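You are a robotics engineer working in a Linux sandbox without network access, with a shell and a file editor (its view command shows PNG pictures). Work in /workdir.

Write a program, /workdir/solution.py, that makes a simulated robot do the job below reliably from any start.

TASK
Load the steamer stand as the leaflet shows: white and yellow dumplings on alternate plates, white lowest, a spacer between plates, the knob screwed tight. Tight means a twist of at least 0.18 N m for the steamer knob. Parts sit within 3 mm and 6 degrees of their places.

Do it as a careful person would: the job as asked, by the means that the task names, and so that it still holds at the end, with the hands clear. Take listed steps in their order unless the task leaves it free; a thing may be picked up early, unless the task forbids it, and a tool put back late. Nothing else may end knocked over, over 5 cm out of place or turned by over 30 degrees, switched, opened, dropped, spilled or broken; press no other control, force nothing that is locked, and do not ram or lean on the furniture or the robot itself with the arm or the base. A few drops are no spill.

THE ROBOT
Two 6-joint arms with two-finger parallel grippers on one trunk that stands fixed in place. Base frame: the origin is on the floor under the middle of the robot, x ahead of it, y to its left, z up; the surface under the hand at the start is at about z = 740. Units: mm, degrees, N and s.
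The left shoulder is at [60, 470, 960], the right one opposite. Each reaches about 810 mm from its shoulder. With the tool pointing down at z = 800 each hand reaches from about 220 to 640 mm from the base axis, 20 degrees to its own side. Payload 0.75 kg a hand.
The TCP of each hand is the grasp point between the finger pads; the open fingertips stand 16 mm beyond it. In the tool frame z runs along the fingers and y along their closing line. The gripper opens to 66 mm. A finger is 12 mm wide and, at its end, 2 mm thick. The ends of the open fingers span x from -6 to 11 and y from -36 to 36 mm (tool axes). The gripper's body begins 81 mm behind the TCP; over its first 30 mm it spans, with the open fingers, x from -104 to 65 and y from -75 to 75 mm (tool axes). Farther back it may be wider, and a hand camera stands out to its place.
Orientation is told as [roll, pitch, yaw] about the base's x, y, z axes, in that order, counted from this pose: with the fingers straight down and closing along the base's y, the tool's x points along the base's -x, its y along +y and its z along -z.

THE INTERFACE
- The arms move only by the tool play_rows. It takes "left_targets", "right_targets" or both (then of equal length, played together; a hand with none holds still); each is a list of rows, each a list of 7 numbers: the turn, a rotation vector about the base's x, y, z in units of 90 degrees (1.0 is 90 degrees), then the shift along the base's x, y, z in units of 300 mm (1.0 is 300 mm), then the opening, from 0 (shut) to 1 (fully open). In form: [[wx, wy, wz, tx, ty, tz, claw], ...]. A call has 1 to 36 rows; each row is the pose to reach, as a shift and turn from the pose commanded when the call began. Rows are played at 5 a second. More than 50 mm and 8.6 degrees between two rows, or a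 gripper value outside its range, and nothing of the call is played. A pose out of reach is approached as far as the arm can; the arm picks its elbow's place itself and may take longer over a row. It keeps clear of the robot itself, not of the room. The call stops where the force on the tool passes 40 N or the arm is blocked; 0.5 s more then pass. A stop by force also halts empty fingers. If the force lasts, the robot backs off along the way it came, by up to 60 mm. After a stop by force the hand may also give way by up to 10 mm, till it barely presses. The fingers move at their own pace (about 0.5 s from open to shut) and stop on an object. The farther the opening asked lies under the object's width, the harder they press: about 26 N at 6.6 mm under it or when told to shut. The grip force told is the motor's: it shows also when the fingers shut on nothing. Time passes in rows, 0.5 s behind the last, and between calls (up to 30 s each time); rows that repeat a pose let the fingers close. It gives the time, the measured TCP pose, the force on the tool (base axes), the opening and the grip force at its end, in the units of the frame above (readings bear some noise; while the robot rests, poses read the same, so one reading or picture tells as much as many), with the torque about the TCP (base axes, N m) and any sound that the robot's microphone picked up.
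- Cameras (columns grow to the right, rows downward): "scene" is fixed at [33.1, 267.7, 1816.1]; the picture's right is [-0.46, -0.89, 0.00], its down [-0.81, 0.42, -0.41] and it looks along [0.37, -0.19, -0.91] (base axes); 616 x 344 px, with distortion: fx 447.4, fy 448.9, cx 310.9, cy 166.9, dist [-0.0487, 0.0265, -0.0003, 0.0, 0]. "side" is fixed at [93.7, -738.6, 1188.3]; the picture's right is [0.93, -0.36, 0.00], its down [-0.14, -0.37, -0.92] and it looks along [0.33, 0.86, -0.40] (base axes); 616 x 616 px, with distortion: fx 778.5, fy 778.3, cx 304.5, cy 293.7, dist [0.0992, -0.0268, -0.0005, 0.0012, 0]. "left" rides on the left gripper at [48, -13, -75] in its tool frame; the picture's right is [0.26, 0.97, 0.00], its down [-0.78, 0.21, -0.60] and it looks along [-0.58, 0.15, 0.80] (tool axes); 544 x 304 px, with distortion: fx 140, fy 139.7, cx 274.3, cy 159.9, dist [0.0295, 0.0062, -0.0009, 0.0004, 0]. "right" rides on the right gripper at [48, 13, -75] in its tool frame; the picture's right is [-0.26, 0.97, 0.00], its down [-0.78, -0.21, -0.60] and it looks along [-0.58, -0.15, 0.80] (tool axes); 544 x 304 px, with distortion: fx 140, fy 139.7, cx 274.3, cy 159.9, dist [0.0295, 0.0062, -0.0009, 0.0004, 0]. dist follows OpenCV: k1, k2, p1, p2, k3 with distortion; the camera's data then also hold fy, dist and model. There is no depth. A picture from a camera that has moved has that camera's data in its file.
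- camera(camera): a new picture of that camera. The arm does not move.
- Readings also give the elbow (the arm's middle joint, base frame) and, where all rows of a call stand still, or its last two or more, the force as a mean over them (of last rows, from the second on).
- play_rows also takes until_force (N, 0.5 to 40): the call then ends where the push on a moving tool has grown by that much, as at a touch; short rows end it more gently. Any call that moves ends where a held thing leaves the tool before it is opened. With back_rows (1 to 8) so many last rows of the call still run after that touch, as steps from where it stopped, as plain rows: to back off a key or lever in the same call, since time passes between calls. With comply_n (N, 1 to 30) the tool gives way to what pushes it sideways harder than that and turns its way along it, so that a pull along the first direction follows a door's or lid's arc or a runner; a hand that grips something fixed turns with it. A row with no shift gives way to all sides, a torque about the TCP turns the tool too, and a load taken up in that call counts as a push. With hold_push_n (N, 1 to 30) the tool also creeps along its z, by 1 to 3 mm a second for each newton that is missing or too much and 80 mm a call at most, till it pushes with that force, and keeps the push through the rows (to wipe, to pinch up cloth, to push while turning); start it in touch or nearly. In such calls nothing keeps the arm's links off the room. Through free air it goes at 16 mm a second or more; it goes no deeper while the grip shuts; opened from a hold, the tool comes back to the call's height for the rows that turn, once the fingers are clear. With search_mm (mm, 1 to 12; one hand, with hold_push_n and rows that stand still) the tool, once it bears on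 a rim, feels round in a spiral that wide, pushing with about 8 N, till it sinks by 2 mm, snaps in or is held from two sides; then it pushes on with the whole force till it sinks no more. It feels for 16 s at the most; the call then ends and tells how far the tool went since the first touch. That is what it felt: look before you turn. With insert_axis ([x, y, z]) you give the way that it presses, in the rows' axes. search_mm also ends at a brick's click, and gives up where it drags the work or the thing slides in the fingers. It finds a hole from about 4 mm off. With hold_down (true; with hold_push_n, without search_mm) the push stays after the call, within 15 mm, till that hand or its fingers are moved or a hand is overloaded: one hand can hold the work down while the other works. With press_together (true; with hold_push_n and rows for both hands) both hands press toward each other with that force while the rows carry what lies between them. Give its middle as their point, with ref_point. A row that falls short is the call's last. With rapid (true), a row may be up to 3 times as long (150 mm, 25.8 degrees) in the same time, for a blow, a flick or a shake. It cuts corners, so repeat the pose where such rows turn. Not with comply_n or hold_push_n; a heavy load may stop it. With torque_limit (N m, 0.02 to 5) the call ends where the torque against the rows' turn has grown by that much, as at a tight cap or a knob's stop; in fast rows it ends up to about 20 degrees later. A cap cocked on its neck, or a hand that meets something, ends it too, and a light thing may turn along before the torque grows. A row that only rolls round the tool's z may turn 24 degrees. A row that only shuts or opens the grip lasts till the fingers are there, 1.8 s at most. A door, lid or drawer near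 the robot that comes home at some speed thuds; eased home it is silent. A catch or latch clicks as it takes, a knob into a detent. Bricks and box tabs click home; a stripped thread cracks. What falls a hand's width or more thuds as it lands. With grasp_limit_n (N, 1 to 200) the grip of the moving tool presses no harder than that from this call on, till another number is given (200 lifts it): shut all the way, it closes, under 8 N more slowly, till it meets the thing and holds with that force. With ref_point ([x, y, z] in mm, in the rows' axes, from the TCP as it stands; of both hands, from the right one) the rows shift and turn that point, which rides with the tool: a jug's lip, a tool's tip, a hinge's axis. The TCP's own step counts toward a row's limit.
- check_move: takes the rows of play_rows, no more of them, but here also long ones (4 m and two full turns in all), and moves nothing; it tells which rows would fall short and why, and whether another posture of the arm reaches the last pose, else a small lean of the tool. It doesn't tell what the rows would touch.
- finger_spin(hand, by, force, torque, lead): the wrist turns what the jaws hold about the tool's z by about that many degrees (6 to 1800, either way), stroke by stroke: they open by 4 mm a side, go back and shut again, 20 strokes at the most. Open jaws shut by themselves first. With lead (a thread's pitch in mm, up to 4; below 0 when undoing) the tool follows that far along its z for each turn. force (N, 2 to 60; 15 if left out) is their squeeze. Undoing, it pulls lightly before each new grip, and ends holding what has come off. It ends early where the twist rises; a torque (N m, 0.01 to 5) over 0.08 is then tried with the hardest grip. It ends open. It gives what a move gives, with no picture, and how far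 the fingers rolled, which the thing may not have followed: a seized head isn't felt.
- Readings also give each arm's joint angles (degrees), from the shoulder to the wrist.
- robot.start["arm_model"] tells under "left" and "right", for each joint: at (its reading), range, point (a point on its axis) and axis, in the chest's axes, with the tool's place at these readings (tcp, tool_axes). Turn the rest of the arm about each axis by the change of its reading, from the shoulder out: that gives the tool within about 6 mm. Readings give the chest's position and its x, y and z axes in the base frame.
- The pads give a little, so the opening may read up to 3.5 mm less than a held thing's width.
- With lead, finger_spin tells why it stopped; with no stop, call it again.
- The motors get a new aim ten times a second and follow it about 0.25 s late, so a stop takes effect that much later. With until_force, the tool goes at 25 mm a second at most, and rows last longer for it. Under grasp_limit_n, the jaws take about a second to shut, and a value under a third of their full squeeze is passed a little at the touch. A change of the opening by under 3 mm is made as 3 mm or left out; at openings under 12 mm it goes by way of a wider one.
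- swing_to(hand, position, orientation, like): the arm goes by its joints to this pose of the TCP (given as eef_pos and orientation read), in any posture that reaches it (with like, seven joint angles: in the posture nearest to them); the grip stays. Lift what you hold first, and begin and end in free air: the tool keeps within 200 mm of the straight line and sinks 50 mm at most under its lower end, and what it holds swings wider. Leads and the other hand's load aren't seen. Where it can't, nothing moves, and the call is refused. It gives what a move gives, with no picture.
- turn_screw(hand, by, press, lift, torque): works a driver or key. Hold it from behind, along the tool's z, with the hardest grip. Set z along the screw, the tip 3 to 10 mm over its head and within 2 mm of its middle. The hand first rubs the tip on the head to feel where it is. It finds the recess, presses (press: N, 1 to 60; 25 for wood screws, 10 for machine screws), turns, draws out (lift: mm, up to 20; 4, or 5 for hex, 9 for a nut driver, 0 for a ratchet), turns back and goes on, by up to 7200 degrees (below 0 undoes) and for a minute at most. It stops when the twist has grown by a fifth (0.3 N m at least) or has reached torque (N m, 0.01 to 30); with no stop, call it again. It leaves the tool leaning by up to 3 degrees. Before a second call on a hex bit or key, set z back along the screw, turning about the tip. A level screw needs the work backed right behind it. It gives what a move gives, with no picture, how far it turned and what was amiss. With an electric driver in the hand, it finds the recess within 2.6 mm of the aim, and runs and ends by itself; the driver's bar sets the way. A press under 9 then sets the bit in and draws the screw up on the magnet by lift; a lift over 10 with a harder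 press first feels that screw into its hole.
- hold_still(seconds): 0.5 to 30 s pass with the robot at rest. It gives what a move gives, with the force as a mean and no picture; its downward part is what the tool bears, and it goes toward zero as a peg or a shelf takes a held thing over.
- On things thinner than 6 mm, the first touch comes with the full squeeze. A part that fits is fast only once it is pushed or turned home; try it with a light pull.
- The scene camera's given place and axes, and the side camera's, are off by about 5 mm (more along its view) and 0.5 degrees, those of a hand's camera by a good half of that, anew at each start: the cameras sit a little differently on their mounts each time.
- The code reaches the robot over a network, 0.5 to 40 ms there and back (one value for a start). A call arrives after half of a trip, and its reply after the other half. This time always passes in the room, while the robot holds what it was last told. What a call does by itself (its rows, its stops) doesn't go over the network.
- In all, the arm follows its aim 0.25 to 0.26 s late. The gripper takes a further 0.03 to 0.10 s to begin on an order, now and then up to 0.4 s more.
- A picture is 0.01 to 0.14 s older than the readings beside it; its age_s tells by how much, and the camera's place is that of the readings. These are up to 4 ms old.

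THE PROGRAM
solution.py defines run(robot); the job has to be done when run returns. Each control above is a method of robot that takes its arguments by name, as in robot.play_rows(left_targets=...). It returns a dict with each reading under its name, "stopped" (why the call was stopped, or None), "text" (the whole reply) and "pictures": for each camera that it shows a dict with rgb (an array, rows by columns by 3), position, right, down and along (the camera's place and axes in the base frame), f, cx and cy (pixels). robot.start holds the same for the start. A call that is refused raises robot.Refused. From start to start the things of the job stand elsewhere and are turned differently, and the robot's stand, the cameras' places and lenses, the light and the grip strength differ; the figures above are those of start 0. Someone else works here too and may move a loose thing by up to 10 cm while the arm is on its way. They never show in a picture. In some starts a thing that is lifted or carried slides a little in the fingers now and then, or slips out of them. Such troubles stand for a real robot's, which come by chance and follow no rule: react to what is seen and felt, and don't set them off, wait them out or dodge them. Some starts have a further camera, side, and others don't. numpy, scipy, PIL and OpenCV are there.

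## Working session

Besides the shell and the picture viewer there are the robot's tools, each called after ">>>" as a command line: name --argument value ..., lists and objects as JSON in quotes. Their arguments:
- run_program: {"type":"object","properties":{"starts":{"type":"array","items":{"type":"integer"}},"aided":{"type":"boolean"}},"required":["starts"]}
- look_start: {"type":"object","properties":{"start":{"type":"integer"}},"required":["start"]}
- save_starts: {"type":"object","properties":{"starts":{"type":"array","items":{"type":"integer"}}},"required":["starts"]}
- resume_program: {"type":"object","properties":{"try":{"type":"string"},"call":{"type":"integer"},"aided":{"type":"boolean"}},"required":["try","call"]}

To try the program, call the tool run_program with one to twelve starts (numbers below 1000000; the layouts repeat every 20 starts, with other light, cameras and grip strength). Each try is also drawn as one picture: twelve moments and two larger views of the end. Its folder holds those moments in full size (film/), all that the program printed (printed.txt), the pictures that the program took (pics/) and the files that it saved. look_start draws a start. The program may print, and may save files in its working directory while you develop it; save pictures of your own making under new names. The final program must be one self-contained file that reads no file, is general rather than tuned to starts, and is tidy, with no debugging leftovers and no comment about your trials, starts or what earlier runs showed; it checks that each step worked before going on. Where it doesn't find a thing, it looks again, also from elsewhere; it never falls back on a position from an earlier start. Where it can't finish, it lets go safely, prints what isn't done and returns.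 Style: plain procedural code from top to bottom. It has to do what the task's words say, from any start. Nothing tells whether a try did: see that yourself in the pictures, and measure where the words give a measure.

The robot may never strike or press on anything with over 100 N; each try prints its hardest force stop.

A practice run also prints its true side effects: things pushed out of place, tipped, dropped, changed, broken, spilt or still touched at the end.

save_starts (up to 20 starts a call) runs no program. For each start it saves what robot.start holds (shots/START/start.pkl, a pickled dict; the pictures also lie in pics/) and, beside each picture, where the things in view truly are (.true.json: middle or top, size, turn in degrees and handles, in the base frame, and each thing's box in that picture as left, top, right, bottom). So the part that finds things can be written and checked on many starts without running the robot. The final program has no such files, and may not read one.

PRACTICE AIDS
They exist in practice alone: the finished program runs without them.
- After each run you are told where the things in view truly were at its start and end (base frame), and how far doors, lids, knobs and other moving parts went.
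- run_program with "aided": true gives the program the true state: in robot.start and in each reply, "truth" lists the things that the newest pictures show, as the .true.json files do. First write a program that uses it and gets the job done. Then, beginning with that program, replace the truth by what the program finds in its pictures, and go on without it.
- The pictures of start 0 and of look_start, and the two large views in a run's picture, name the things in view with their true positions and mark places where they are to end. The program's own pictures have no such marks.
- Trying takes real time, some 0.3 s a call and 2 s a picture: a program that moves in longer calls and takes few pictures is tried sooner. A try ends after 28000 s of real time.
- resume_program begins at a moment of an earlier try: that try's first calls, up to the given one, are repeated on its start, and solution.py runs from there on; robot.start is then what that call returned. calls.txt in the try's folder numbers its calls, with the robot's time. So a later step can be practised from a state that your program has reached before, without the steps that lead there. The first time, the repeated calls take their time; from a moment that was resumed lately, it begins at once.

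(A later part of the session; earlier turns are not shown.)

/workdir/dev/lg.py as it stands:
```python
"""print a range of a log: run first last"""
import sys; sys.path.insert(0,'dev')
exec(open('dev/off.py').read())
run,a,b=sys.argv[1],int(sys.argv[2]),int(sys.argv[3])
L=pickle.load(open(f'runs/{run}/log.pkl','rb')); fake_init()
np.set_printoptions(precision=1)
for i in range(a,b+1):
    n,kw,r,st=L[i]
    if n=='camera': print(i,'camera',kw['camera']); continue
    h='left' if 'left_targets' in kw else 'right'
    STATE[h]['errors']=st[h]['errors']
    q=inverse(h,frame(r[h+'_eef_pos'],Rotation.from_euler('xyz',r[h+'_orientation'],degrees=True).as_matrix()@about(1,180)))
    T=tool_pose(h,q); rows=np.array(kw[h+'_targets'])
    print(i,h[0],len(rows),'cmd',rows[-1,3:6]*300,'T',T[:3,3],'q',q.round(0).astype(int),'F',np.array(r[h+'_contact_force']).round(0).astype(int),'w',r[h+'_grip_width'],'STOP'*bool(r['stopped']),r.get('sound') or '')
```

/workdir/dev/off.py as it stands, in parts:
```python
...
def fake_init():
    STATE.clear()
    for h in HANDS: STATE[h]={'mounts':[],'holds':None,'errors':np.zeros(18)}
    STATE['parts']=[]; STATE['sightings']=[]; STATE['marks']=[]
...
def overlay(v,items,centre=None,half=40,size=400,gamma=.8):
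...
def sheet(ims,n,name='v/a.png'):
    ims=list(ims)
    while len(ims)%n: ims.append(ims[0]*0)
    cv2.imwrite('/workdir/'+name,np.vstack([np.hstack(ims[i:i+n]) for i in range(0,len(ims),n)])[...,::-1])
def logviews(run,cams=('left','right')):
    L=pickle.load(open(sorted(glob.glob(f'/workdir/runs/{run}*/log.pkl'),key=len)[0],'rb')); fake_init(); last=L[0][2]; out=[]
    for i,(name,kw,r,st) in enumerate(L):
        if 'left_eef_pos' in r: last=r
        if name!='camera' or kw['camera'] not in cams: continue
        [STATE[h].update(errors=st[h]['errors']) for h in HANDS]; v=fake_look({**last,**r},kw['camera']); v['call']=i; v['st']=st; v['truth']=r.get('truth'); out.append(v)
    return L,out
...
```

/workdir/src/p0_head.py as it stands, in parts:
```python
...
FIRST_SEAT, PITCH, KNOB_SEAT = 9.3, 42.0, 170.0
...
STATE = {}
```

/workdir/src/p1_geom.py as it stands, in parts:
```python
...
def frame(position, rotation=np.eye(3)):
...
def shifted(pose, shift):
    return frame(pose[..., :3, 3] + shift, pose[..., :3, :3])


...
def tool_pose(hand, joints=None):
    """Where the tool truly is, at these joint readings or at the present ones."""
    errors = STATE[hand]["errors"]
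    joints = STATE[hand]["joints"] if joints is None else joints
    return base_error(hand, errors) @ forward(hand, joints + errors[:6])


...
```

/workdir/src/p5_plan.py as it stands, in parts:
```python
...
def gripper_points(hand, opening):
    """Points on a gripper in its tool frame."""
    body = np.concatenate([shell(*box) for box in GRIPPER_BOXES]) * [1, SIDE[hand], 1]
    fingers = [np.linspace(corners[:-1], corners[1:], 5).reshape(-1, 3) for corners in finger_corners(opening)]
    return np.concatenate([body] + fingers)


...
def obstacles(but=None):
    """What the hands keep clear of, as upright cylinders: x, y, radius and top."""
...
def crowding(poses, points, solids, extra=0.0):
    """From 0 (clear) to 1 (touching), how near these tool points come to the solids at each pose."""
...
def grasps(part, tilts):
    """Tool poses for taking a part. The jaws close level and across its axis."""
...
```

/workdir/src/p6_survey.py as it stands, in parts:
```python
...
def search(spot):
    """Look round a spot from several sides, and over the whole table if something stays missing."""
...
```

>>> run_program --starts '[20,21,23,24]'

```text
start 20: the program ran to its end; ended at 569 s after 324 calls; force stops 3, the hardest at 52 N; side effects: none; picture: runs/020_start20/film.png
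truly, at the start (base frame, mm): steamer stand middle [384.0, 64.0, 826.0], turned -95.0 degrees; steamer plate middle [266.0, 275.0, 754.0], turned -90.0 degrees; white dumpling middle [351.0, -130.0, 759.0], turned 5.0 degrees; white dumpling middle [330.0, -186.0, 759.0], turned 31.0 degrees; white dumpling middle [308.0, -239.0, 759.0], turned -72.0 degrees; brass spacer middle [286.0, 122.0, 750.0], turned -115.0 degrees; steamer plate middle [457.0, 266.0, 754.0], turned -60.0 degrees; yellow dumpling middle [457.0, -170.0, 759.0], turned -18.0 degrees; yellow dumpling middle [437.0, -223.0, 759.0], turned -177.0 degrees; yellow dumpling middle [417.0, -279.0, 759.0], turned 103.0 degrees; brass spacer middle [272.0, 78.0, 750.0], turned -75.0 degrees; steamer plate middle [258.0, 474.0, 754.0], turned -40.0 degrees; white dumpling middle [404.0, -151.0, 759.0], turned -142.0 degrees; white dumpling middle [383.0, -203.0, 759.0], turned -8.0 degrees; white dumpling middle [363.0, -257.0, 759.0], turned 32.0 degrees; brass spacer middle [308.0, -52.0, 750.0], turned -90.0 degrees
truly, at the end (base frame, mm): steamer stand middle [383.0, 71.0, 826.0], turned -93.0 degrees; steamer plate middle [383.0, 70.0, 805.0], turned -41.0 degrees; white dumpling middle [425.0, 64.0, 768.0], turned -34.0 degrees; white dumpling middle [355.0, 39.0, 768.0], turned 101.0 degrees; white dumpling middle [308.0, -239.0, 759.0], turned -72.0 degrees; brass spacer middle [286.0, 122.0, 750.0], turned -115.0 degrees; steamer plate middle [383.0, 70.0, 763.0], turned -100.0 degrees; yellow dumpling middle [457.0, -170.0, 759.0], turned -18.0 degrees; yellow dumpling middle [437.0, -223.0, 759.0], turned -177.0 degrees; yellow dumpling middle [417.0, -279.0, 759.0], turned 103.0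 degrees; brass spacer middle [383.0, 71.0, 788.0], turned -47.0 degrees; steamer plate middle [258.0, 474.0, 754.0], turned -40.0 degrees; white dumpling middle [368.0, 111.0, 768.0], turned -86.0 degrees; white dumpling middle [383.0, -203.0, 759.0], turned -8.0 degrees; white dumpling middle [363.0, -257.0, 759.0], turned 32.0 degrees; brass spacer middle [308.0, -52.0, 750.0], turned -90.0 degrees
Mishap: the white dumpling sits too badly in the fingers.
Mishap: stopped in row 6 (left hand): the force on the tool passed its limit at 52 N (the readings are from af
Mishap: stopped in row 6 (left hand): the force on the tool passed its limit at 46 N (the readings are from af
Mishap: stopped in row 6 (left hand): the force on the tool passed its limit at 48 N (the readings are from af
Not done: put a spacer on plate 2; put a yellow dumpling on plate 2; put a yellow dumpling on plate 2; put a y
calls 325 pics 96 cpu 104

start 21: the program ran to its end; ended at 184 s after 67 calls; force stops 2, the hardest at 40 N; side effects: ds stand is still touched; picture: runs/020_start21/film.png
truly, at the start (base frame, mm): steamer stand middle [471.0, 15.0, 826.0], turned -74.0 degrees; steamer plate middle [308.0, 213.0, 754.0], turned -85.0 degrees; white dumpling middle [326.0, -208.0, 759.0], turned 31.0 degrees; white dumpling middle [333.0, -268.0, 759.0], turned 57.0 degrees; white dumpling middle [337.0, -324.0, 759.0], turned -45.0 degrees; brass spacer middle [324.0, -8.0, 750.0], turned -126.0 degrees; steamer plate middle [508.0, 229.0, 754.0], turned -71.0 degrees; yellow dumpling middle [438.0, -196.0, 759.0], turned 9.0 degrees; yellow dumpling middle [445.0, -252.0, 759.0], turned -150.0 degrees; yellow dumpling middle [452.0, -311.0, 759.0],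 turned 129.0 degrees; brass spacer middle [278.0, 60.0, 750.0], turned -67.0 degrees; steamer plate middle [316.0, 405.0, 754.0], turned -40.0 degrees; white dumpling middle [382.0, -203.0, 759.0], turned -115.0 degrees; white dumpling middle [388.0, -259.0, 759.0], turned 19.0 degrees; white dumpling middle [394.0, -316.0, 759.0], turned 59.0 degrees; brass spacer middle [269.0, 20.0, 750.0], turned -89.0 degrees
truly, at the end (base frame, mm): steamer stand middle [455.0, -16.0, 861.0], turned -75.0 degrees; steamer plate middle [308.0, 213.0, 754.0], turned -85.0 degrees; white dumpling middle [326.0, -208.0, 759.0], turned 31.0 degrees; white dumpling middle [333.0, -268.0, 759.0], turned 57.0 degrees; white dumpling middle [337.0, -324.0, 759.0], turned -45.0 degrees; brass spacer middle [324.0, -8.0, 750.0], turned -126.0 degrees; steamer plate middle [508.0, 229.0, 754.0], turned -71.0 degrees; yellow dumpling middle [438.0, -196.0, 759.0], turned 9.0 degrees; yellow dumpling middle [445.0, -252.0, 759.0], turned -150.0 degrees; yellow dumpling middle [452.0, -311.0, 759.0], turned 129.0 degrees; brass spacer middle [278.0, 60.0, 750.0], turned -67.0 degrees; steamer plate middle [316.0, 405.0, 754.0], turned -40.0 degrees; white dumpling middle [382.0, -203.0, 759.0], turned -115.0 degrees; white dumpling middle [388.0, -259.0, 759.0], turned 19.0 degrees; white dumpling middle [394.0, -316.0, 759.0], turned 59.0 degrees; brass spacer middle [269.0, 20.0, 750.0], turned -89.0 degrees
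Traceback (most recent call last):
  File "solution.py", line 769, in swing
    follow(hand, [STATE[hand]["expected"], joints], pace)
    ~~~~~~^^^^^^^^^^^^^^^^^^^^^^^^^^^^^^^^^^^^^^^^^^^^^^^
  File "solution.py", line 762, in follow
    play(hand, np.vstack([path[1:], path[-1]]))
    ~~~~^^^^^^^^^^^^^^^^^^^^^^^^^^^^^^^^^^^^^^^
  File "solution.py", line 733, in play
    require(not reply["stopped"], reply["stopped"])
    ~~~~~~~^^^^^^^^^^^^^^^^^^^^^^^^^^^^^^^^^^^^^^^^
  File "solution.py", line 88, in require
    raise RuntimeError(complaint)
RuntimeError: stopped in row 2 (right hand): the force on the tool passed its limit at 40 N (the readings are from after the stop); the commanded pose is now the measured one
Mishap: stopped in row 5 (right hand): the arm was blocked; the commanded pose is now the measured one.
Mishap: stopped in row 7 (right hand): the arm was blocked; the commanded pose is now the measured one.
Mishap: stopped in row 2 (right hand): the force on the tool passed its limit at 40 N (the readings are from a
Traceback (most recent call last):
RuntimeError: stopped in row 2 (right hand): the force on the tool passed its limit at 40 N (the readings are 
calls 68 pics 25 cpu 110

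start 23: the program ran to its end; ended at 1232 s after 789 calls; force stops 0; side effects: none; picture: runs/020_start23/film.png
truly, at the start (base frame, mm): steamer stand middle [459.0, 15.0, 826.0], turned -108.0 degrees; steamer plate middle [298.0, 212.0, 754.0], turned -95.0 degrees; white dumpling middle [381.0, -208.0, 759.0], turned 30.0 degrees; white dumpling middle [386.0, -268.0, 759.0], turned 56.0 degrees; white dumpling middle [390.0, -325.0, 759.0], turned -46.0 degrees; brass spacer middle [267.0, 94.0, 750.0], turned -78.0 degrees; steamer plate middle [498.0, 225.0, 754.0], turned -65.0 degrees; yellow dumpling middle [494.0, -199.0, 759.0], turned 8.0 degrees; yellow dumpling middle [499.0, -255.0, 759.0], turned -152.0 degrees; yellow dumpling middle [505.0, -314.0, 759.0], turned 128.0 degrees; brass spacer middle [305.0, 35.0, 750.0], turned -87.0 degrees; steamer plate middle [308.0, 422.0, 754.0], turned -37.0 degrees; white dumpling middle [438.0, -204.0, 759.0], turned -117.0 degrees; white dumpling middle [442.0, -260.0, 759.0], turned 18.0 degrees; white dumpling middle [446.0, -318.0, 759.0], turned 57.0 degrees; brass spacer middle [262.0, 25.0, 750.0], turned -99.0 degrees
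truly, at the end (base frame, mm): steamer stand middle [397.0, -44.0, 826.0], turned -109.0 degrees; steamer plate middle [397.0, -44.0, 763.0], turned 174.0 degrees; white dumpling middle [363.0, -19.0, 768.0], turned 75.0 degrees; white dumpling middle [436.0, -28.0, 852.0], turned 131.0 degrees; white dumpling middle [363.0, -19.0, 852.0], turned 39.0 degrees; brass spacer middle [397.0, -44.0, 872.0], turned -103.0 degrees; steamer plate middle [397.0, -44.0, 805.0], turned -128.0 degrees; yellow dumpling middle [430.0, -70.0, 810.0], turned 3.0 degrees; yellow dumpling middle [355.0, -60.0, 810.0], turned -125.0 degrees; yellow dumpling middle [357.0, -61.0, 894.0], turned 144.0 degrees; brass spacer middle [397.0, -44.0, 788.0], turned -64.0 degrees; steamer plate middle [397.0, -44.0, 889.0], turned -6.0 degrees; white dumpling middle [436.0, -26.0, 768.0], turned -113.0 degrees; white dumpling middle [394.0, -85.0, 768.0], turned 9.0 degrees; white dumpling middle [391.0, -86.0, 852.0], turned 54.0 degrees; brass spacer middle [397.0, -43.0, 830.0], turned -133.0 degrees
Mishap: the stand slipped out of the fingers.
The steamer is loaded.
calls 790 pics 160 cpu 164

start 24: the program ran to its end; ended at 1055 s after 681 calls; force stops 4, the hardest at 40 N; side effects: ds knob is still touched; picture: runs/020_start24/film.png
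truly, at the start (base frame, mm): steamer stand middle [448.0, -59.0, 826.0], turned -116.0 degrees; steamer plate middle [316.0, 175.0, 754.0], turned -90.0 degrees; white dumpling middle [341.0, -274.0, 759.0], turned 29.0 degrees; white dumpling middle [345.0, -334.0, 759.0], turned 55.0 degrees; white dumpling middle [348.0, -391.0, 759.0], turned -47.0 degrees; brass spacer middle [264.0, 66.0, 750.0], turned -61.0 degrees; steamer plate middle [527.0, 185.0, 754.0], turned -82.0 degrees; yellow dumpling middle [453.0, -266.0, 759.0], turned 7.0 degrees; yellow dumpling middle [458.0, -322.0, 759.0], turned -152.0 degrees; yellow dumpling middle [463.0, -381.0, 759.0], turned 127.0 degrees; brass spacer middle [254.0, 2.0, 750.0], turned -88.0 degrees; steamer plate middle [316.0, 355.0, 754.0], turned -40.0 degrees; white dumpling middle [397.0, -271.0, 759.0], turned -117.0 degrees; white dumpling middle [401.0, -327.0, 759.0], turned 17.0 degrees; white dumpling middle [405.0, -384.0, 759.0], turned 57.0 degrees; brass spacer middle [236.0, -40.0, 750.0], turned -65.0 degrees
truly, at the end (base frame, mm): steamer stand middle [416.0, -83.0, 828.0], turned -9.0 degrees; steamer plate middle [415.0, -85.0, 765.0], turned 67.0 degrees; white dumpling middle [421.0, -127.0, 771.0], turned -173.0 degrees; white dumpling middle [450.0, -56.0, 853.0], turned 111.0 degrees; white dumpling middle [422.0, -125.0, 855.0], turned 170.0 degrees; brass spacer middle [417.0, -82.0, 874.0], turned 25.0 degrees; steamer plate middle [416.0, -83.0, 807.0], turned 6.0 degrees; yellow dumpling middle [383.0, -109.0, 813.0], turned 165.0 degrees; yellow dumpling middle [455.0, -100.0, 812.0], turned -3.0 degrees; yellow dumpling middle [383.0, -106.0, 897.0], turned -43.0 degrees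; brass spacer middle [416.0, -84.0, 790.0], turned 61.0 degrees; steamer plate middle [416.0, -83.0, 849.0], turned -52.0 degrees; white dumpling middle [377.0, -68.0, 770.0], turned 48.0 degrees; white dumpling middle [450.0, -60.0, 769.0], turned 103.0 degrees; white dumpling middle [377.0, -66.0, 854.0], turned 115.0 degrees; brass spacer middle [416.0, -83.0, 832.0], turned 6.0 degrees
Traceback (most recent call last):
  File "solution.py", line 769, in swing
    follow(hand, [STATE[hand]["expected"], joints], pace)
    ~~~~~~^^^^^^^^^^^^^^^^^^^^^^^^^^^^^^^^^^^^^^^^^^^^^^^
  File "solution.py", line 762, in follow
    play(hand, np.vstack([path[1:], path[-1]]))
    ~~~~^^^^^^^^^^^^^^^^^^^^^^^^^^^^^^^^^^^^^^^
  File "solution.py", line 733, in play
    require(not reply["stopped"], reply["stopped"])
    ~~~~~~~^^^^^^^^^^^^^^^^^^^^^^^^^^^^^^^^^^^^^^^^
  File "solution.py", line 88, in require
    raise RuntimeError(complaint)
RuntimeError: stopped in row 3 (right hand): the force on the tool passed its limit at 40 N (the readings are from after the stop); the commanded pose is now the measured one
Mishap: the white dumpling sits too badly in the fingers.
Mishap: the white dumpling sits too badly in the fingers.
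Mishap: stopped in row 3 (right hand): the force on the tool passed its limit at 40 N (the readings are from a
Mishap: stopped in row 3 (right hand): the force on the tool passed its limit at 40 N (the readings are from a
Mishap: stopped in row 3 (right hand): the force on the tool passed its limit at 40 N (the readings are from a
Traceback (most recent call last):
RuntimeError: stopped in row 3 (right hand): the force on the tool passed its limit at 40 N (the readings are 
calls 682 pics 161 cpu 127
```

```bash
cd /workdir; sed -n '/take knob/,$p' runs/020_start23/trace.txt | cut -c1-120 | awk 'NR<12 || /screwed (1[89]|2)/ || /^[A-Z]/'; grep -h "off by" runs/020*/trace.txt | tr -d '\n' | sed 's/off by//g'; echo; grep -h "  in " runs/020*/trace.txt | awk '{$1="";$2="";printf "%s",$0}' | sed 's/\(\.[0-9]\)[0-9]/\1/g'; echo;  sed -n '/take knob/,$p' runs/020_start24/trace.txt | cut -c1-120 | head -40
```

```text
== take knob 629 right head -150 tilt -20
  locate 632 right knob [286.58 -46.35 739.44] [ 0.39 -0.02] yaw 0.0 score 0.58 share 0.73
  width 26.3
  gauge 640 [-1.7  -0.13  0.36] [ 0.11 -2.53 -0.03] share 0.67 0.67 width 26.3
  gauge 644 [-0.38 -0.03  0.11] [ 0.23 -3.82 -0.06] share 0.89 0.89 width 26.3
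  set down [ 1.33 -0.11  2.14]
  locate 651 right knob [276.37  32.26 739.95] [ 0.18 -1.41] yaw 0.0 score 0.71 share 0.74
== take knob 652 right head -70 tilt 0
  locate 655 right knob [276.21  33.1  739.96] [-0.16  0.84] yaw 0.0 score 0.88 share 0.86
  width 26.5
  gauge 662 [-0.22 -0.09 -0.17] [ 0.01 -0.72  0.  ] share 0.76 0.76 width 26.5
  screwed 210 0.05 -0.00 [397.8  -44.57 935.09] [-3.4, -4.1, 1.0] 26.5
  screwed 1833 0.09 0.04 [395.34 -45.66 933.91] [8.1, 7.9, 16.9] 26.5
  screwed 1864 0.17 0.12 [395.04 -45.76 933.9 ] [-1.4, -3.7, 8.2] 26.5
  screwed 1876 0.29 0.24 [395.04 -45.36 934.7 ] [1.5, 0.6, 11.9] 26.3
  screwed 1888 0.44 0.39 [395.14 -45.26 934.59] [9.6, 12.6, 19.4] 26.3
The steamer is loaded.
   [1.25 0.96]   [-0.16  0.39]   [-0.64  0.96]   [2.89 0.48]   [0.1  0.13]   [ 0.38 -0.82]   [-1.67 -0.8 ]   [1.14 0.99]   [-0.41  0.44]   [-0.23  0.99]   [-1.56 -0.24]   [-0.39 -0.72]   [-0.06 -1.35]   [-0.01 -0.28]   [-1.38  0.37]   [-0.62 -0.49]   [-1.44 -0.25]   [-0.87 -0.72]   [-0.24 -0.81]   [-0.59 -0.  ]   [1.85 0.26]   [ 0.08 -0.54]   [-0.25 -1.31]   [ 0.74 -0.14]   [0.53 0.15]   [ 0.38 -1.31]   [ 0.03 -0.66]   [1.75 0.19]   [ 0.69 -0.44]   [-0.37 -0.74]
  [-0.0 0.5 1.1]  [-0.4 0.7 1.5]  [0.9 0.6 1.1]  [ 0.6 -1.7 5.0]  [ 1.1 -1.1 5.9]  [-0.2 -1.2 4.4]  [-0.3 -1.3 5.6]  [ 0.0 -1.9 5.2]  [ 0.6 -0.2 5.6]  [-0.4 -1.3 5.4]  [ 0.4 -1.7 3.6]  [ 0.5 -1.9 2.8]  [-0.7 2.0 -1.8 ]  [-0.1 -0.5 0.6]  [ 0.4 -0.1 1.1]  [0.3 0.1 0.1 ]  [ 0.6 -1.3 2.7]  [ 2.1 -2.5 9.8]  [ 0.1 -0.1 2.1 ]  [ 0.6 -0.1 0.6]  [0.8 0.0 0.9]  [ 0.2 -0.0 -0.5]  [ 1.0 -0.5 1.0]  [-0.1 0.3 0.5]  [0.2 0.6 1.2]  [0.2 0.0 1.0]  [ 0.0 -0.8 2.1]  [-0.1 -0.9 1.2]  [ 0.0 -0.4 0.7]  [ 0.5 -0.1 -2.8]  [ 0.1 0.1 -3.3]  [0.5 0.2 0.8]  [1.1 0.7 0.4]  [0.6 0.9 0.4]  [ 0.3 -0.0 -0.2]  [-0.5 -0. 0.3]  [ 0.9 -1.1 8.8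]  [ 1.6 -1.8 8.6]  [-1.2 -2.5 9.8]  [ 0.8 -1.0 1.3]  [0.9 0.1 1.2]  [-0.0 0.3 -2.8]  [ 0.3 0.3 -3.0]  [-0. -0.2 0.0]  [-0.0 -0.6 1.3 ]  [ 0.6 -0.8 0.7]  [ 0.2 -0.4 0.0]  [ 0.5 -0.9 0.0]  [1.0 0.6 0.2 ]  [1.1 0.0 0.8]  [ 0.1 0.9 -0.3]  [-0.2 0.4 -0.1]  [ 0.2 -0.1 0.5]  [ 0.1 -0.5 2.7]  [ 1.3 -0.9 7.3]  [ 0.6 -0.4 2.2]  [ 0.5 -0.4 0.0]  [-0.1 -0.4 1.2]  [0.9 0.9 6.5]  [1. 0.0 0.4]  [ 0.1 -0.0 0.6]  [ 0.5 -0.2 0.0]  [ 1.0 -1.7 8.2]  [ 1.5 -2.4 8.1]  [ 1.7 -0.7 8.0]  [ 0.4 -0.2 1.4]  [ 0.9 -0.0 3.1]
== take knob 650 right head 10 tilt 0
  locate 652 right knob [ 303.78 -165.19  739.7 ] [-1.88 -2.84] yaw 0.0 score 0.78 share 0.83
  width 26.5
  gauge 659 [ 0.61 -0.17  1.04] [-0.13  0.75  0.  ] share 0.79 0.78 width 26.5
  gauge 662 [-0.05 -0.08  0.47] [-0.09  0.69  0.  ] share 0.77 0.77 width 26.5
  locate 662 right plate [436.73 -73.47 875.34] [0.2  0.47] yaw -10.0 score 0.93 share 0.94
  knob on [-0.36 -0.65  2.57] [-0.14 -0.22 30.65]
  pressed [-0.45 -0.75 -0.42]
  rolled [-0.14 -1.55 -1.31]
  pull [-0.19 -1.4   0.07]
  gauge 675 [ 1.99  0.46 -0.46] [-0.16  2.18  0.01] share 0.76 0.78 width 26.5
  locate 675 right plate [433.02 -73.65 875.83] [-3.71 -0.17] yaw -21.4 score 0.73 share 0.35
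  [call 676 play_rows stopped: stopped in row 3 (right hand): the force on the tool passed its limit at 40 N (the readin
Mishap: stopped in row 3 (right hand): the force on the tool passed its limit at 40 N (the readings are from after the s
  [call 678 play_rows stopped: stopped in row 3 (right hand): the force on the tool passed its limit at 40 N (the readin
Mishap: stopped in row 3 (right hand): the force on the tool passed its limit at 40 N (the readings are from after the s
  [call 679 play_rows stopped: stopped in row 3 (right hand): the force on the tool passed its limit at 40 N (the readin
Mishap: stopped in row 3 (right hand): the force on the tool passed its limit at 40 N (the readings are from after the s
  [call 681 play_rows stopped: stopped in row 3 (right hand): the force on the tool passed its limit at 40 N (the readin
Traceback (most recent call last):
  File "solution.py", line 1628, in run
    with contextlib.redirect_stdout(buf): _run(Logged(robot))
                                          ~~~~^^^^^^^^^^^^^^^
  File "solution.py", line 1593, in run
    withdraw()
    ~~~~~~~~^^
  File "solution.py", line 1559, in withdraw
    set_down(hand, carry(hand, goals, HOVER)[0])
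                   ~~~~~^^^^^^^^^^^^^^^^^^^^
  File "solution.py", line 1187, in carry
    travel(hand, shifted(holding_at(hand, goal), rise * UP))
    ~~~~~~^^^^^^^^^^^^^^^^^^^^^^^^^^^^^^^^^^^^^^^^^^^^^^^^^^
  File "solution.py", line 890, in travel
    swing(hand, joints, 32 if arm["holds"] else 44)
    ~~~~~^^^^^^^^^^^^^^^^^^^^^^^^^^^^^^^^^^^^^^^^^^
  File "solution.py", line 769, in swing
    follow(hand, [STATE[hand]["expected"], joints], pace)
    ~~~~~~^^^^^^^^^^^^^^^^^^^^^^^^^^^^^^^^^^^^^^^^^^^^^^^
  File "solution.py", line 762, in follow
    play(hand, np.vstack([path[1:], path[-1]]))
```

```bash
cd /workdir && sed -n '/stand spot/,$p' runs/020_start21/trace.txt | head -8 | cut -c1-120; python3 dev/lg.py 020_start21 57 67 | cut -c1-135; grep -B6 -m1 "badly" runs/020_start20/trace.txt | cut -c1-120;  grep -B6 -m1 "stopped" runs/020_start20/trace.txt | cut -c1-120
```

```text
stand spot [418.42 -56.07 740.  ] [463.42  18.93 745.46]
== take stand 52 right head 20 tilt 55
  locate 54 right stand [463.81  18.38 739.42] [ 0.39 -0.55] yaw 0.0 score 0.60 share 0.79
  width 7.5
  [call 62 play_rows stopped: stopped in row 5 (right hand): the arm was blocked; the commanded pose is now the measured
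Mishap: stopped in row 5 (right hand): the arm was blocked; the commanded pose is now the measured one.
  [call 63 play_rows stopped: stopped in row 7 (right hand): the arm was blocked; the commanded pose is now the measured
Mishap: stopped in row 7 (right hand): the arm was blocked; the commanded pose is now the measured one.
57 r 3 cmd [ 0.1  0.2 -7.8] T [457.   14.8 891.6] q [ 59  38  82 -70  33 -87] F [-1  1  4] w 22.0  
58 r 3 cmd [-1.1  1.5  2.4] T [456.8  13.1 890.2] q [ 59  38  82 -69  33 -88] F [ -7 -14   2] w 22.0  
59 r 3 cmd [-0.7  3.9 24.6] T [456.5  16.7 893.1] q [ 60  38  82 -71  33 -86] F [ 8 13 -6] w 22.0  
60 r 3 cmd [ 0.1 -1.5 -0.1] T [455.6  16.3 893.4] q [ 60  38  82 -70  33 -87] F [ 6 12 -6] w 22.0  
61 r 3 cmd [0. 0. 0.] T [455.7  15.5 893.1] q [ 60  38  82 -70  33 -87] F [ 7 10 -1] w 7.5  
62 r 5 cmd [ 1.4  0.7 69.1] T [455.   12.2 899.1] q [ 59  38  80 -61  36 -98] F [ 0 -2 -2] w 7.5 STOP 
63 r 7 cmd [-2.4 -2.6 94.8] T [450.8   7.3 906.3] q [  60   37   76  -50   41 -110] F [ 2  2 -1] w 7.3 STOP 
64 r 7 cmd [-2.2 -2.7 87.1] T [447.9   4.3 921.3] q [  60   37   72  -43   47 -120] F [ 12  20 -24] w 7.5  
65 r 3 cmd [-24.9 -30.8  -0.6] T [443.9   0.9 913.3] q [  60   37   74  -44   47 -117] F [ -8 -14  -6] w 7.4 STOP 
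66 r 6 cmd [-2.1 -2.5 79.5] T [442.6  -2.1 937.3] q [  60   36   69  -39   53 -125] F [ 11  19 -21] w 7.4  
67 r 5 cmd [-30.7 -37.  -16.7] T [439.3  -3.9 929.9] q [  60   36   71  -40   53 -122] F [ -8 -14  -7] w 7.2 STOP 
  locate 187 right plate [384.74  67.63 749.38] [ 0.31 -0.14] yaw -10.2 score 0.90 share 0.96
  off by [1.25 0.96]
== take white 188 right head 160 tilt -30
  locate 191 right white [ 406.41 -154.29  743.62] [0.85 1.98] yaw 0.0 score 0.66 share 0.44
  width 30.3
  gauge 197 [ 2.35 -0.2  -4.24] [ 0.06 -0.03 -0.03] share 0.72 0.72 width 30.3
Mishap: the white dumpling sits too badly in the fingers.
  in 279 [ 0.43 -0.11  1.12]
  watch 280 0.89 0.89
  in 284 [0.31 0.12 0.1 ]
  locate 288 left plate [384.48  68.37 791.41] [-0.08 -0.31] yaw 49.2 score 0.97 share 1.00
  locate 290 left plate [384.97  68.62 791.3 ] [0.49 0.26] yaw 49.2 score 0.97 share 0.98
== take spacer 292 left head -100 tilt 42
  [call 292 play_rows stopped: stopped in row 6 (left hand): the force on the tool passed its limit at 52 N (the reading
```

```bash
cd /workdir && python3 dev/lg.py 020_start20 289 296 | cut -c1-135; python3 dev/lg.py 020_start24 666 676 | cut -c1-135; grep "knob on\|pressed\|rolled\|pull" runs/020_start23/trace.txt; grep -B4 "badly" runs/020_start24/trace.txt | cut -c1-120; grep -h "take [wy]" runs/020*/trace.txt | awk '{printf "%s/%s ",$7,$9}'; python3 - <<'E'
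exec(open('dev/off.py').read())
import re
ims=[]
for s in (20,24):
    L,V=logviews(f'020_start{s}'); T=open(f'runs/020_start{s}/trace.txt').read().splitlines()
    for i,l in enumerate(T):
        if 'badly' in l:
            a=int(T[i-3].split()[1]); b=int(T[i-1].split()[1])
            va,vb=[[v for v in V if v['call']==c][0] for c in (a,b)]; h=va['hand']; STATE[h]['errors']=va['st'][h]['errors']
            p=frame([float(x) for x in re.search(r'\[(.*?)\]',T[i-3]).group(1).split()])
            ims.append(overlay(va,[('white',p)],None,40,200))
            g=shifted(vb['st'][h]['grip'],[float(x) for x in re.search(r'\[(.*?)\]',T[i-1]).group(1).split()])
            ims.append(overlay(vb,[('white',tool_pose(h,vb['joints'])@g)],None,40,200))
sheet(ims,6)
E
```

```text
289 l 3 cmd [ -0.4   5.7 -43.6] T [389.2  76.1 950.4] q [37 25 86 41 64 90] F [3 0 4] w 66.0  
290 camera left
291 camera right
292 l 8 cmd [-103.4   49.1 -130.6] T [350.7  76.3 922.7] q [ 39  18 109  66  46  64] F [-9  6  1] w 45.0 STOP 
293 l 6 cmd [ 1.  -0.5 60. ] T [351.3  75.6 968.1] q [ 39  14 105  59  50  75] F [ 0 -1 -8] w 32.1  
294 l 25 cmd [ 40.7 329.8  46.3] T [ 383.2  397.  1013.2] q [ 12  -5 105   0  80 -75] F [ 5 -2 -5] w 66.0  
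295 r 25 cmd [-90.2 524.6 -48.6] T [289.9 120.7 951. ] q [ 63  43  48  21  64 141] F [ -7 -16  -2] w 66.0  
296 camera right
666 r 3 cmd [ 0.5  1.4 -2.1] T [438.1 -72.4 949.2] q [  46   42   47    2   91 -155] F [ 0  0 -4] w 26.5  
667 r 3 cmd [-1.9 -2.2 -3.3] T [436.9 -72.6 948.9] q [  45   42   47    2   92 -155] F [15 16  4] w 26.5  
668 r 7 cmd [  1.3  -0.1 -10.8] T [436.6 -74.3 940.2] q [  45   42   49    2   90 -155] F [11 12  7] w 26.5  
669 r 3 cmd [-0.3 -0.4 -8. ] T [436.5 -74.4 940.2] q [  45   41   49    2   90 -155] F [14 15 12] w 26.5  
670 r 9 cmd [0. 0. 0.] T [436.6 -74.7 939.9] q [45 41 49  2 90  0] F [-17 -18  -7] w 26.5  
671 r 9 cmd [-0. -0.  0.] T [436.8 -75.2 939.3] q [ 45  42  49   2  90 155] F [ 0  0 -1] w 26.5  
672 r 5 cmd [ 1.3 -1.5 27.7] T [436.6 -76.6 946.4] q [ 45  42  47   2  92 154] F [ -9  -9 -16] w 26.5  
673 r 36 cmd [-1.8  3.3 -7.8] T [434.9 -75.  944. ] q [  46   44   44    2   95 -136] F [-10 -10 -15] w 26.5  
674 r 4 cmd [-0.1  0.1  1. ] T [434.9 -74.3 945.9] q [  46   44   44    2   95 -155] F [ -7  -7 -13] w 26.5  
675 camera right
676 r 3 cmd [-3.7 -1.1 26.7] T [432.3 -76.3 941. ] q [  46   43   46    2   94 -155] F [-11 -12  -7] w 26.5 STOP 
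  knob on [-0.05 -0.75  4.05] [-0.58 -0.14 30.28]
  pressed [ 0.05 -0.84  0.95]
  rolled [-0.11 -0.93 -0.58]
  pull [-2.35 -1.01 -6.76]
== take white 138 right head 180 tilt 0
  locate 140 right white [ 399.33 -270.22  743.05] [-0.77  0.76] yaw -0.0 score 0.92 share 0.91
  width 29.5
  gauge 146 [ 0.48  0.47 -2.29] [ 0.02 -0.04 -0.  ] share 0.60 0.60 width 29.9
Mishap: the white dumpling sits too badly in the fingers.
--
== take white 190 right head -70 tilt 30
  locate 192 right white [ 342.66 -273.64  743.81] [-0.16  2.38] yaw -0.0 score 0.87 share 0.95
  width 29.9
  gauge 198 [ 0.03  0.16 -1.08] [-0.01  0.01 -0.01] share 0.63 0.66 width 29.9
Mishap: the white dumpling sits too badly in the fingers.
140/42 160/-30 -40/37 -40/30 180/0 -80/37 -40/30 110/30 110/30 90/30 -10/37 -30/20 -60/30 -80/30 110/30 70/37 80/20 70/30 180/0 -100/37 -70/30 -60/20 120/30 80/42 90/42 -50/37 -50/20 140/30 110/37 -120/30 -110/30 -40/30 -70/37 -50/20 
```

View /workdir/v/a.png

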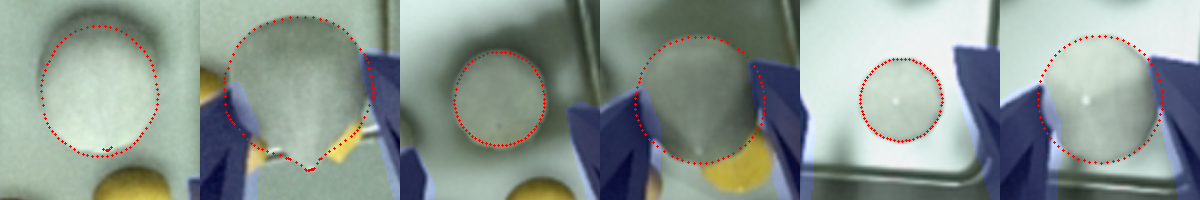

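```bash
cd /workdir && sed -n '/take spacer/,/take white/p' runs/020_start20/trace.txt | grep -v watch | head -30 | cut -c1-110; grep -B3 -m1 "take spacer" runs/020_start20/trace.txt | cut -c1-110;  python3 dev/lg.py 020_start20 102 112 | cut -c1-135
```

```text
== take spacer 89 left head 50 tilt -40
  locate 91 left spacer [273.62  76.22 739.65] [-0.31  0.25] yaw -0.0 score 0.91 share 0.82
  width 18.0
  gauge 99 [-0.4   0.22  1.12] [ 0.01  0.47 -0.  ] share 1.00 1.00 width 17.7
  gauge 102 [-0.55  0.33  0.87] [ 0.01  0.12 -0.01] share 0.97 0.97 width 17.7
  in 107 [ 0.67 -1.72  5.04]
  gauge 109 [-0.26  0.06  0.34] [-0.02 -0.36  0.02] share 1.00 1.00 width 17.7
  in 113 [ 1.18 -1.18  5.92]
  gauge 115 [-0.26  0.01  0.43] [-0.   -0.17  0.  ] share 1.00 1.00 width 17.7
  in 121 [-0.22 -1.27  4.44]
  gauge 123 [-0.23 -0.02  0.35] [ 0.01 -0.89 -0.01] share 0.97 0.97 width 17.7
  in 129 [-0.34 -1.34  5.61]
  gauge 131 [-0.17  0.16  0.47] [ 0.01 -0.91 -0.01] share 0.93 0.93 width 17.7
  in 135 [ 0.07 -1.94  5.27]
  gauge 137 [-0.14 -0.02  0.07] [-0.   -1.02  0.  ] share 1.00 1.00 width 17.7
  in 142 [ 0.69 -0.23  5.61]
  gauge 144 [0.04 0.15 0.08] [ 0.01  1.17 -0.01] share 1.00 1.00 width 17.7
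  in 151 [-0.46 -1.33  5.41]
  gauge 153 [-0.06 -0.21  0.14] [-0.02 -1.05  0.01] share 1.00 1.00 width 17.7
  in 157 [ 0.44 -1.7   3.63]
  in 158 [ 0.52 -1.96  2.85]
  in 163 [-0.71  2.05 -1.8 ]
  locate 167 left plate [384.51  69.35 749.25] [-0.58  6.63] yaw -10.4 score 0.54 share 0.93
== take white 168 right head 140 tilt 42
== take spacer 292 left head -100 tilt 42
  [call 292 play_rows stopped: stopped in row 6 (left hand): the force on the tool passed its limit at 52 N (t
Mishap: stopped in row 6 (left hand): the force on the tool passed its limit at 52 N (the readings are from af
  locate 303 left plate [384.36  68.64 791.33] [-0.61  0.02] yaw 49.2 score 0.88 share 0.87
  locate 305 left plate [384.41  69.04 791.23] [0.04 0.4 ] yaw 49.3 score 0.96 share 0.97
== take spacer 307 left head -100 tilt 42
  in 79 [0.98 0.68 1.19]
  locate 83 left plate [385.37  61.34 749.27] [-0.13  0.3 ] yaw -11.6 score 0.96 share 0.98
  locate 87 left plate [385.09  62.72 749.26] [-0.28  1.38] yaw -11.7 score 0.54 share 0.88
== take spacer 89 left head 50 tilt -40
102 camera left
103 l 3 cmd [-1.9  2.6 -8.6] T [387.6  68.9 945.3] q [ 39  26  85  39  63 -87] F [ 2 -2  5] w 17.7  
104 l 3 cmd [-0.5  0.2 -6.5] T [386.4  68.7 940. ] q [ 39  26  86  40  62 -88] F [ 2 -2  5] w 17.7  
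105 l 3 cmd [ 0.2  0.2 -0.2] T [387.   69.4 939.9] q [ 39  26  86  40  62 -89] F [ 1 -3  4] w 17.7  
106 camera right
107 l 6 cmd [ -0.4   0.  -12.1] T [387.5  67.6 932.5] q [ 39  27  87  41  61 -90] F [ 3 -4  7] w 17.7  
108 l 3 cmd [ 2.2 -1.6 46.2] T [385.4  69.8 949.7] q [ 39  25  85  39  63 -87] F [ 0  0 -8] w 17.7  
109 camera left
110 l 3 cmd [ -2.2   2.3 -27.3] T [385.3  70.9 946.3] q [ 39  25  86  39  62 -88] F [ 3 -1  5] w 17.7  
111 l 3 cmd [-0.1 -0.8 -6.4] T [386.5  70.4 939.2] q [ 39  26  86  39  62 -88] F [0 0 3] w 17.7  
112 camera right
```

```bash
cd /workdir && python3 - <<'E'
exec(open('dev/off.py').read())
fake_init(); STATE['far']=900
STATE['parts']=[{'kind':'stand','pose':frame([450,0,740]),'placed':False}]
T=np.array([-40,-10,0,10,20,30,37,42,47,51,55,60]); print(T)
for kind,zs in (('plate',FIRST_SEAT+PITCH*np.arange(4)),('spacer',FIRST_SEAT+29+PITCH*np.arange(3))):
    for z in zs:
        p={'kind':kind,'pose':frame([450,0,740+z])}
        print(kind,z,crowding(grasps(p,T)[:len(T)],gripper_points('left',32),obstacles()))
for kind,z in (('spacer',0),('knob',0),('white',3.6),('plate',0)):
    p={'kind':kind,'pose':frame([450,300,740+z])}
    print(kind,'table',crowding(grasps(p,T)[:len(T)],gripper_points('left',32),obstacles()))
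E
```

```text
[-40 -10   0  10  20  30  37  42  47  51  55  60]
plate 9.3 [0.19 1.   1.   1.   1.   1.   1.   0.58 0.   0.   0.   1.  ]
plate 51.3 [0.   0.93 0.9  0.87 0.75 0.99 0.73 0.12 0.   0.   0.   0.  ]
plate 93.3 [0. 0. 0. 0. 0. 0. 0. 0. 0. 0. 0. 0.]
plate 135.3 [0. 0. 0. 0. 0. 0. 0. 0. 0. 0. 0. 0.]
spacer 38.3 [0.   1.   1.   1.   1.   1.   1.   0.58 0.   0.   0.   0.  ]
spacer 80.3 [0.   0.21 0.45 0.2  0.   0.   0.   0.   0.   0.   0.   0.  ]
spacer 122.3 [0. 0. 0. 0. 0. 0. 0. 0. 0. 0. 0. 0.]
spacer table [0.   0.   0.   0.   0.   0.   0.   0.   0.   0.97 1.   1.  ]
knob table [0. 0. 0. 0. 0. 0. 0. 0. 0. 0. 1. 1.]
white table [0.   0.   0.   0.   0.   0.   0.   0.   0.   0.18 1.   1.  ]
plate table [0.  0.  0.  0.  0.  0.  0.  0.  0.  0.  0.8 1. ]
```

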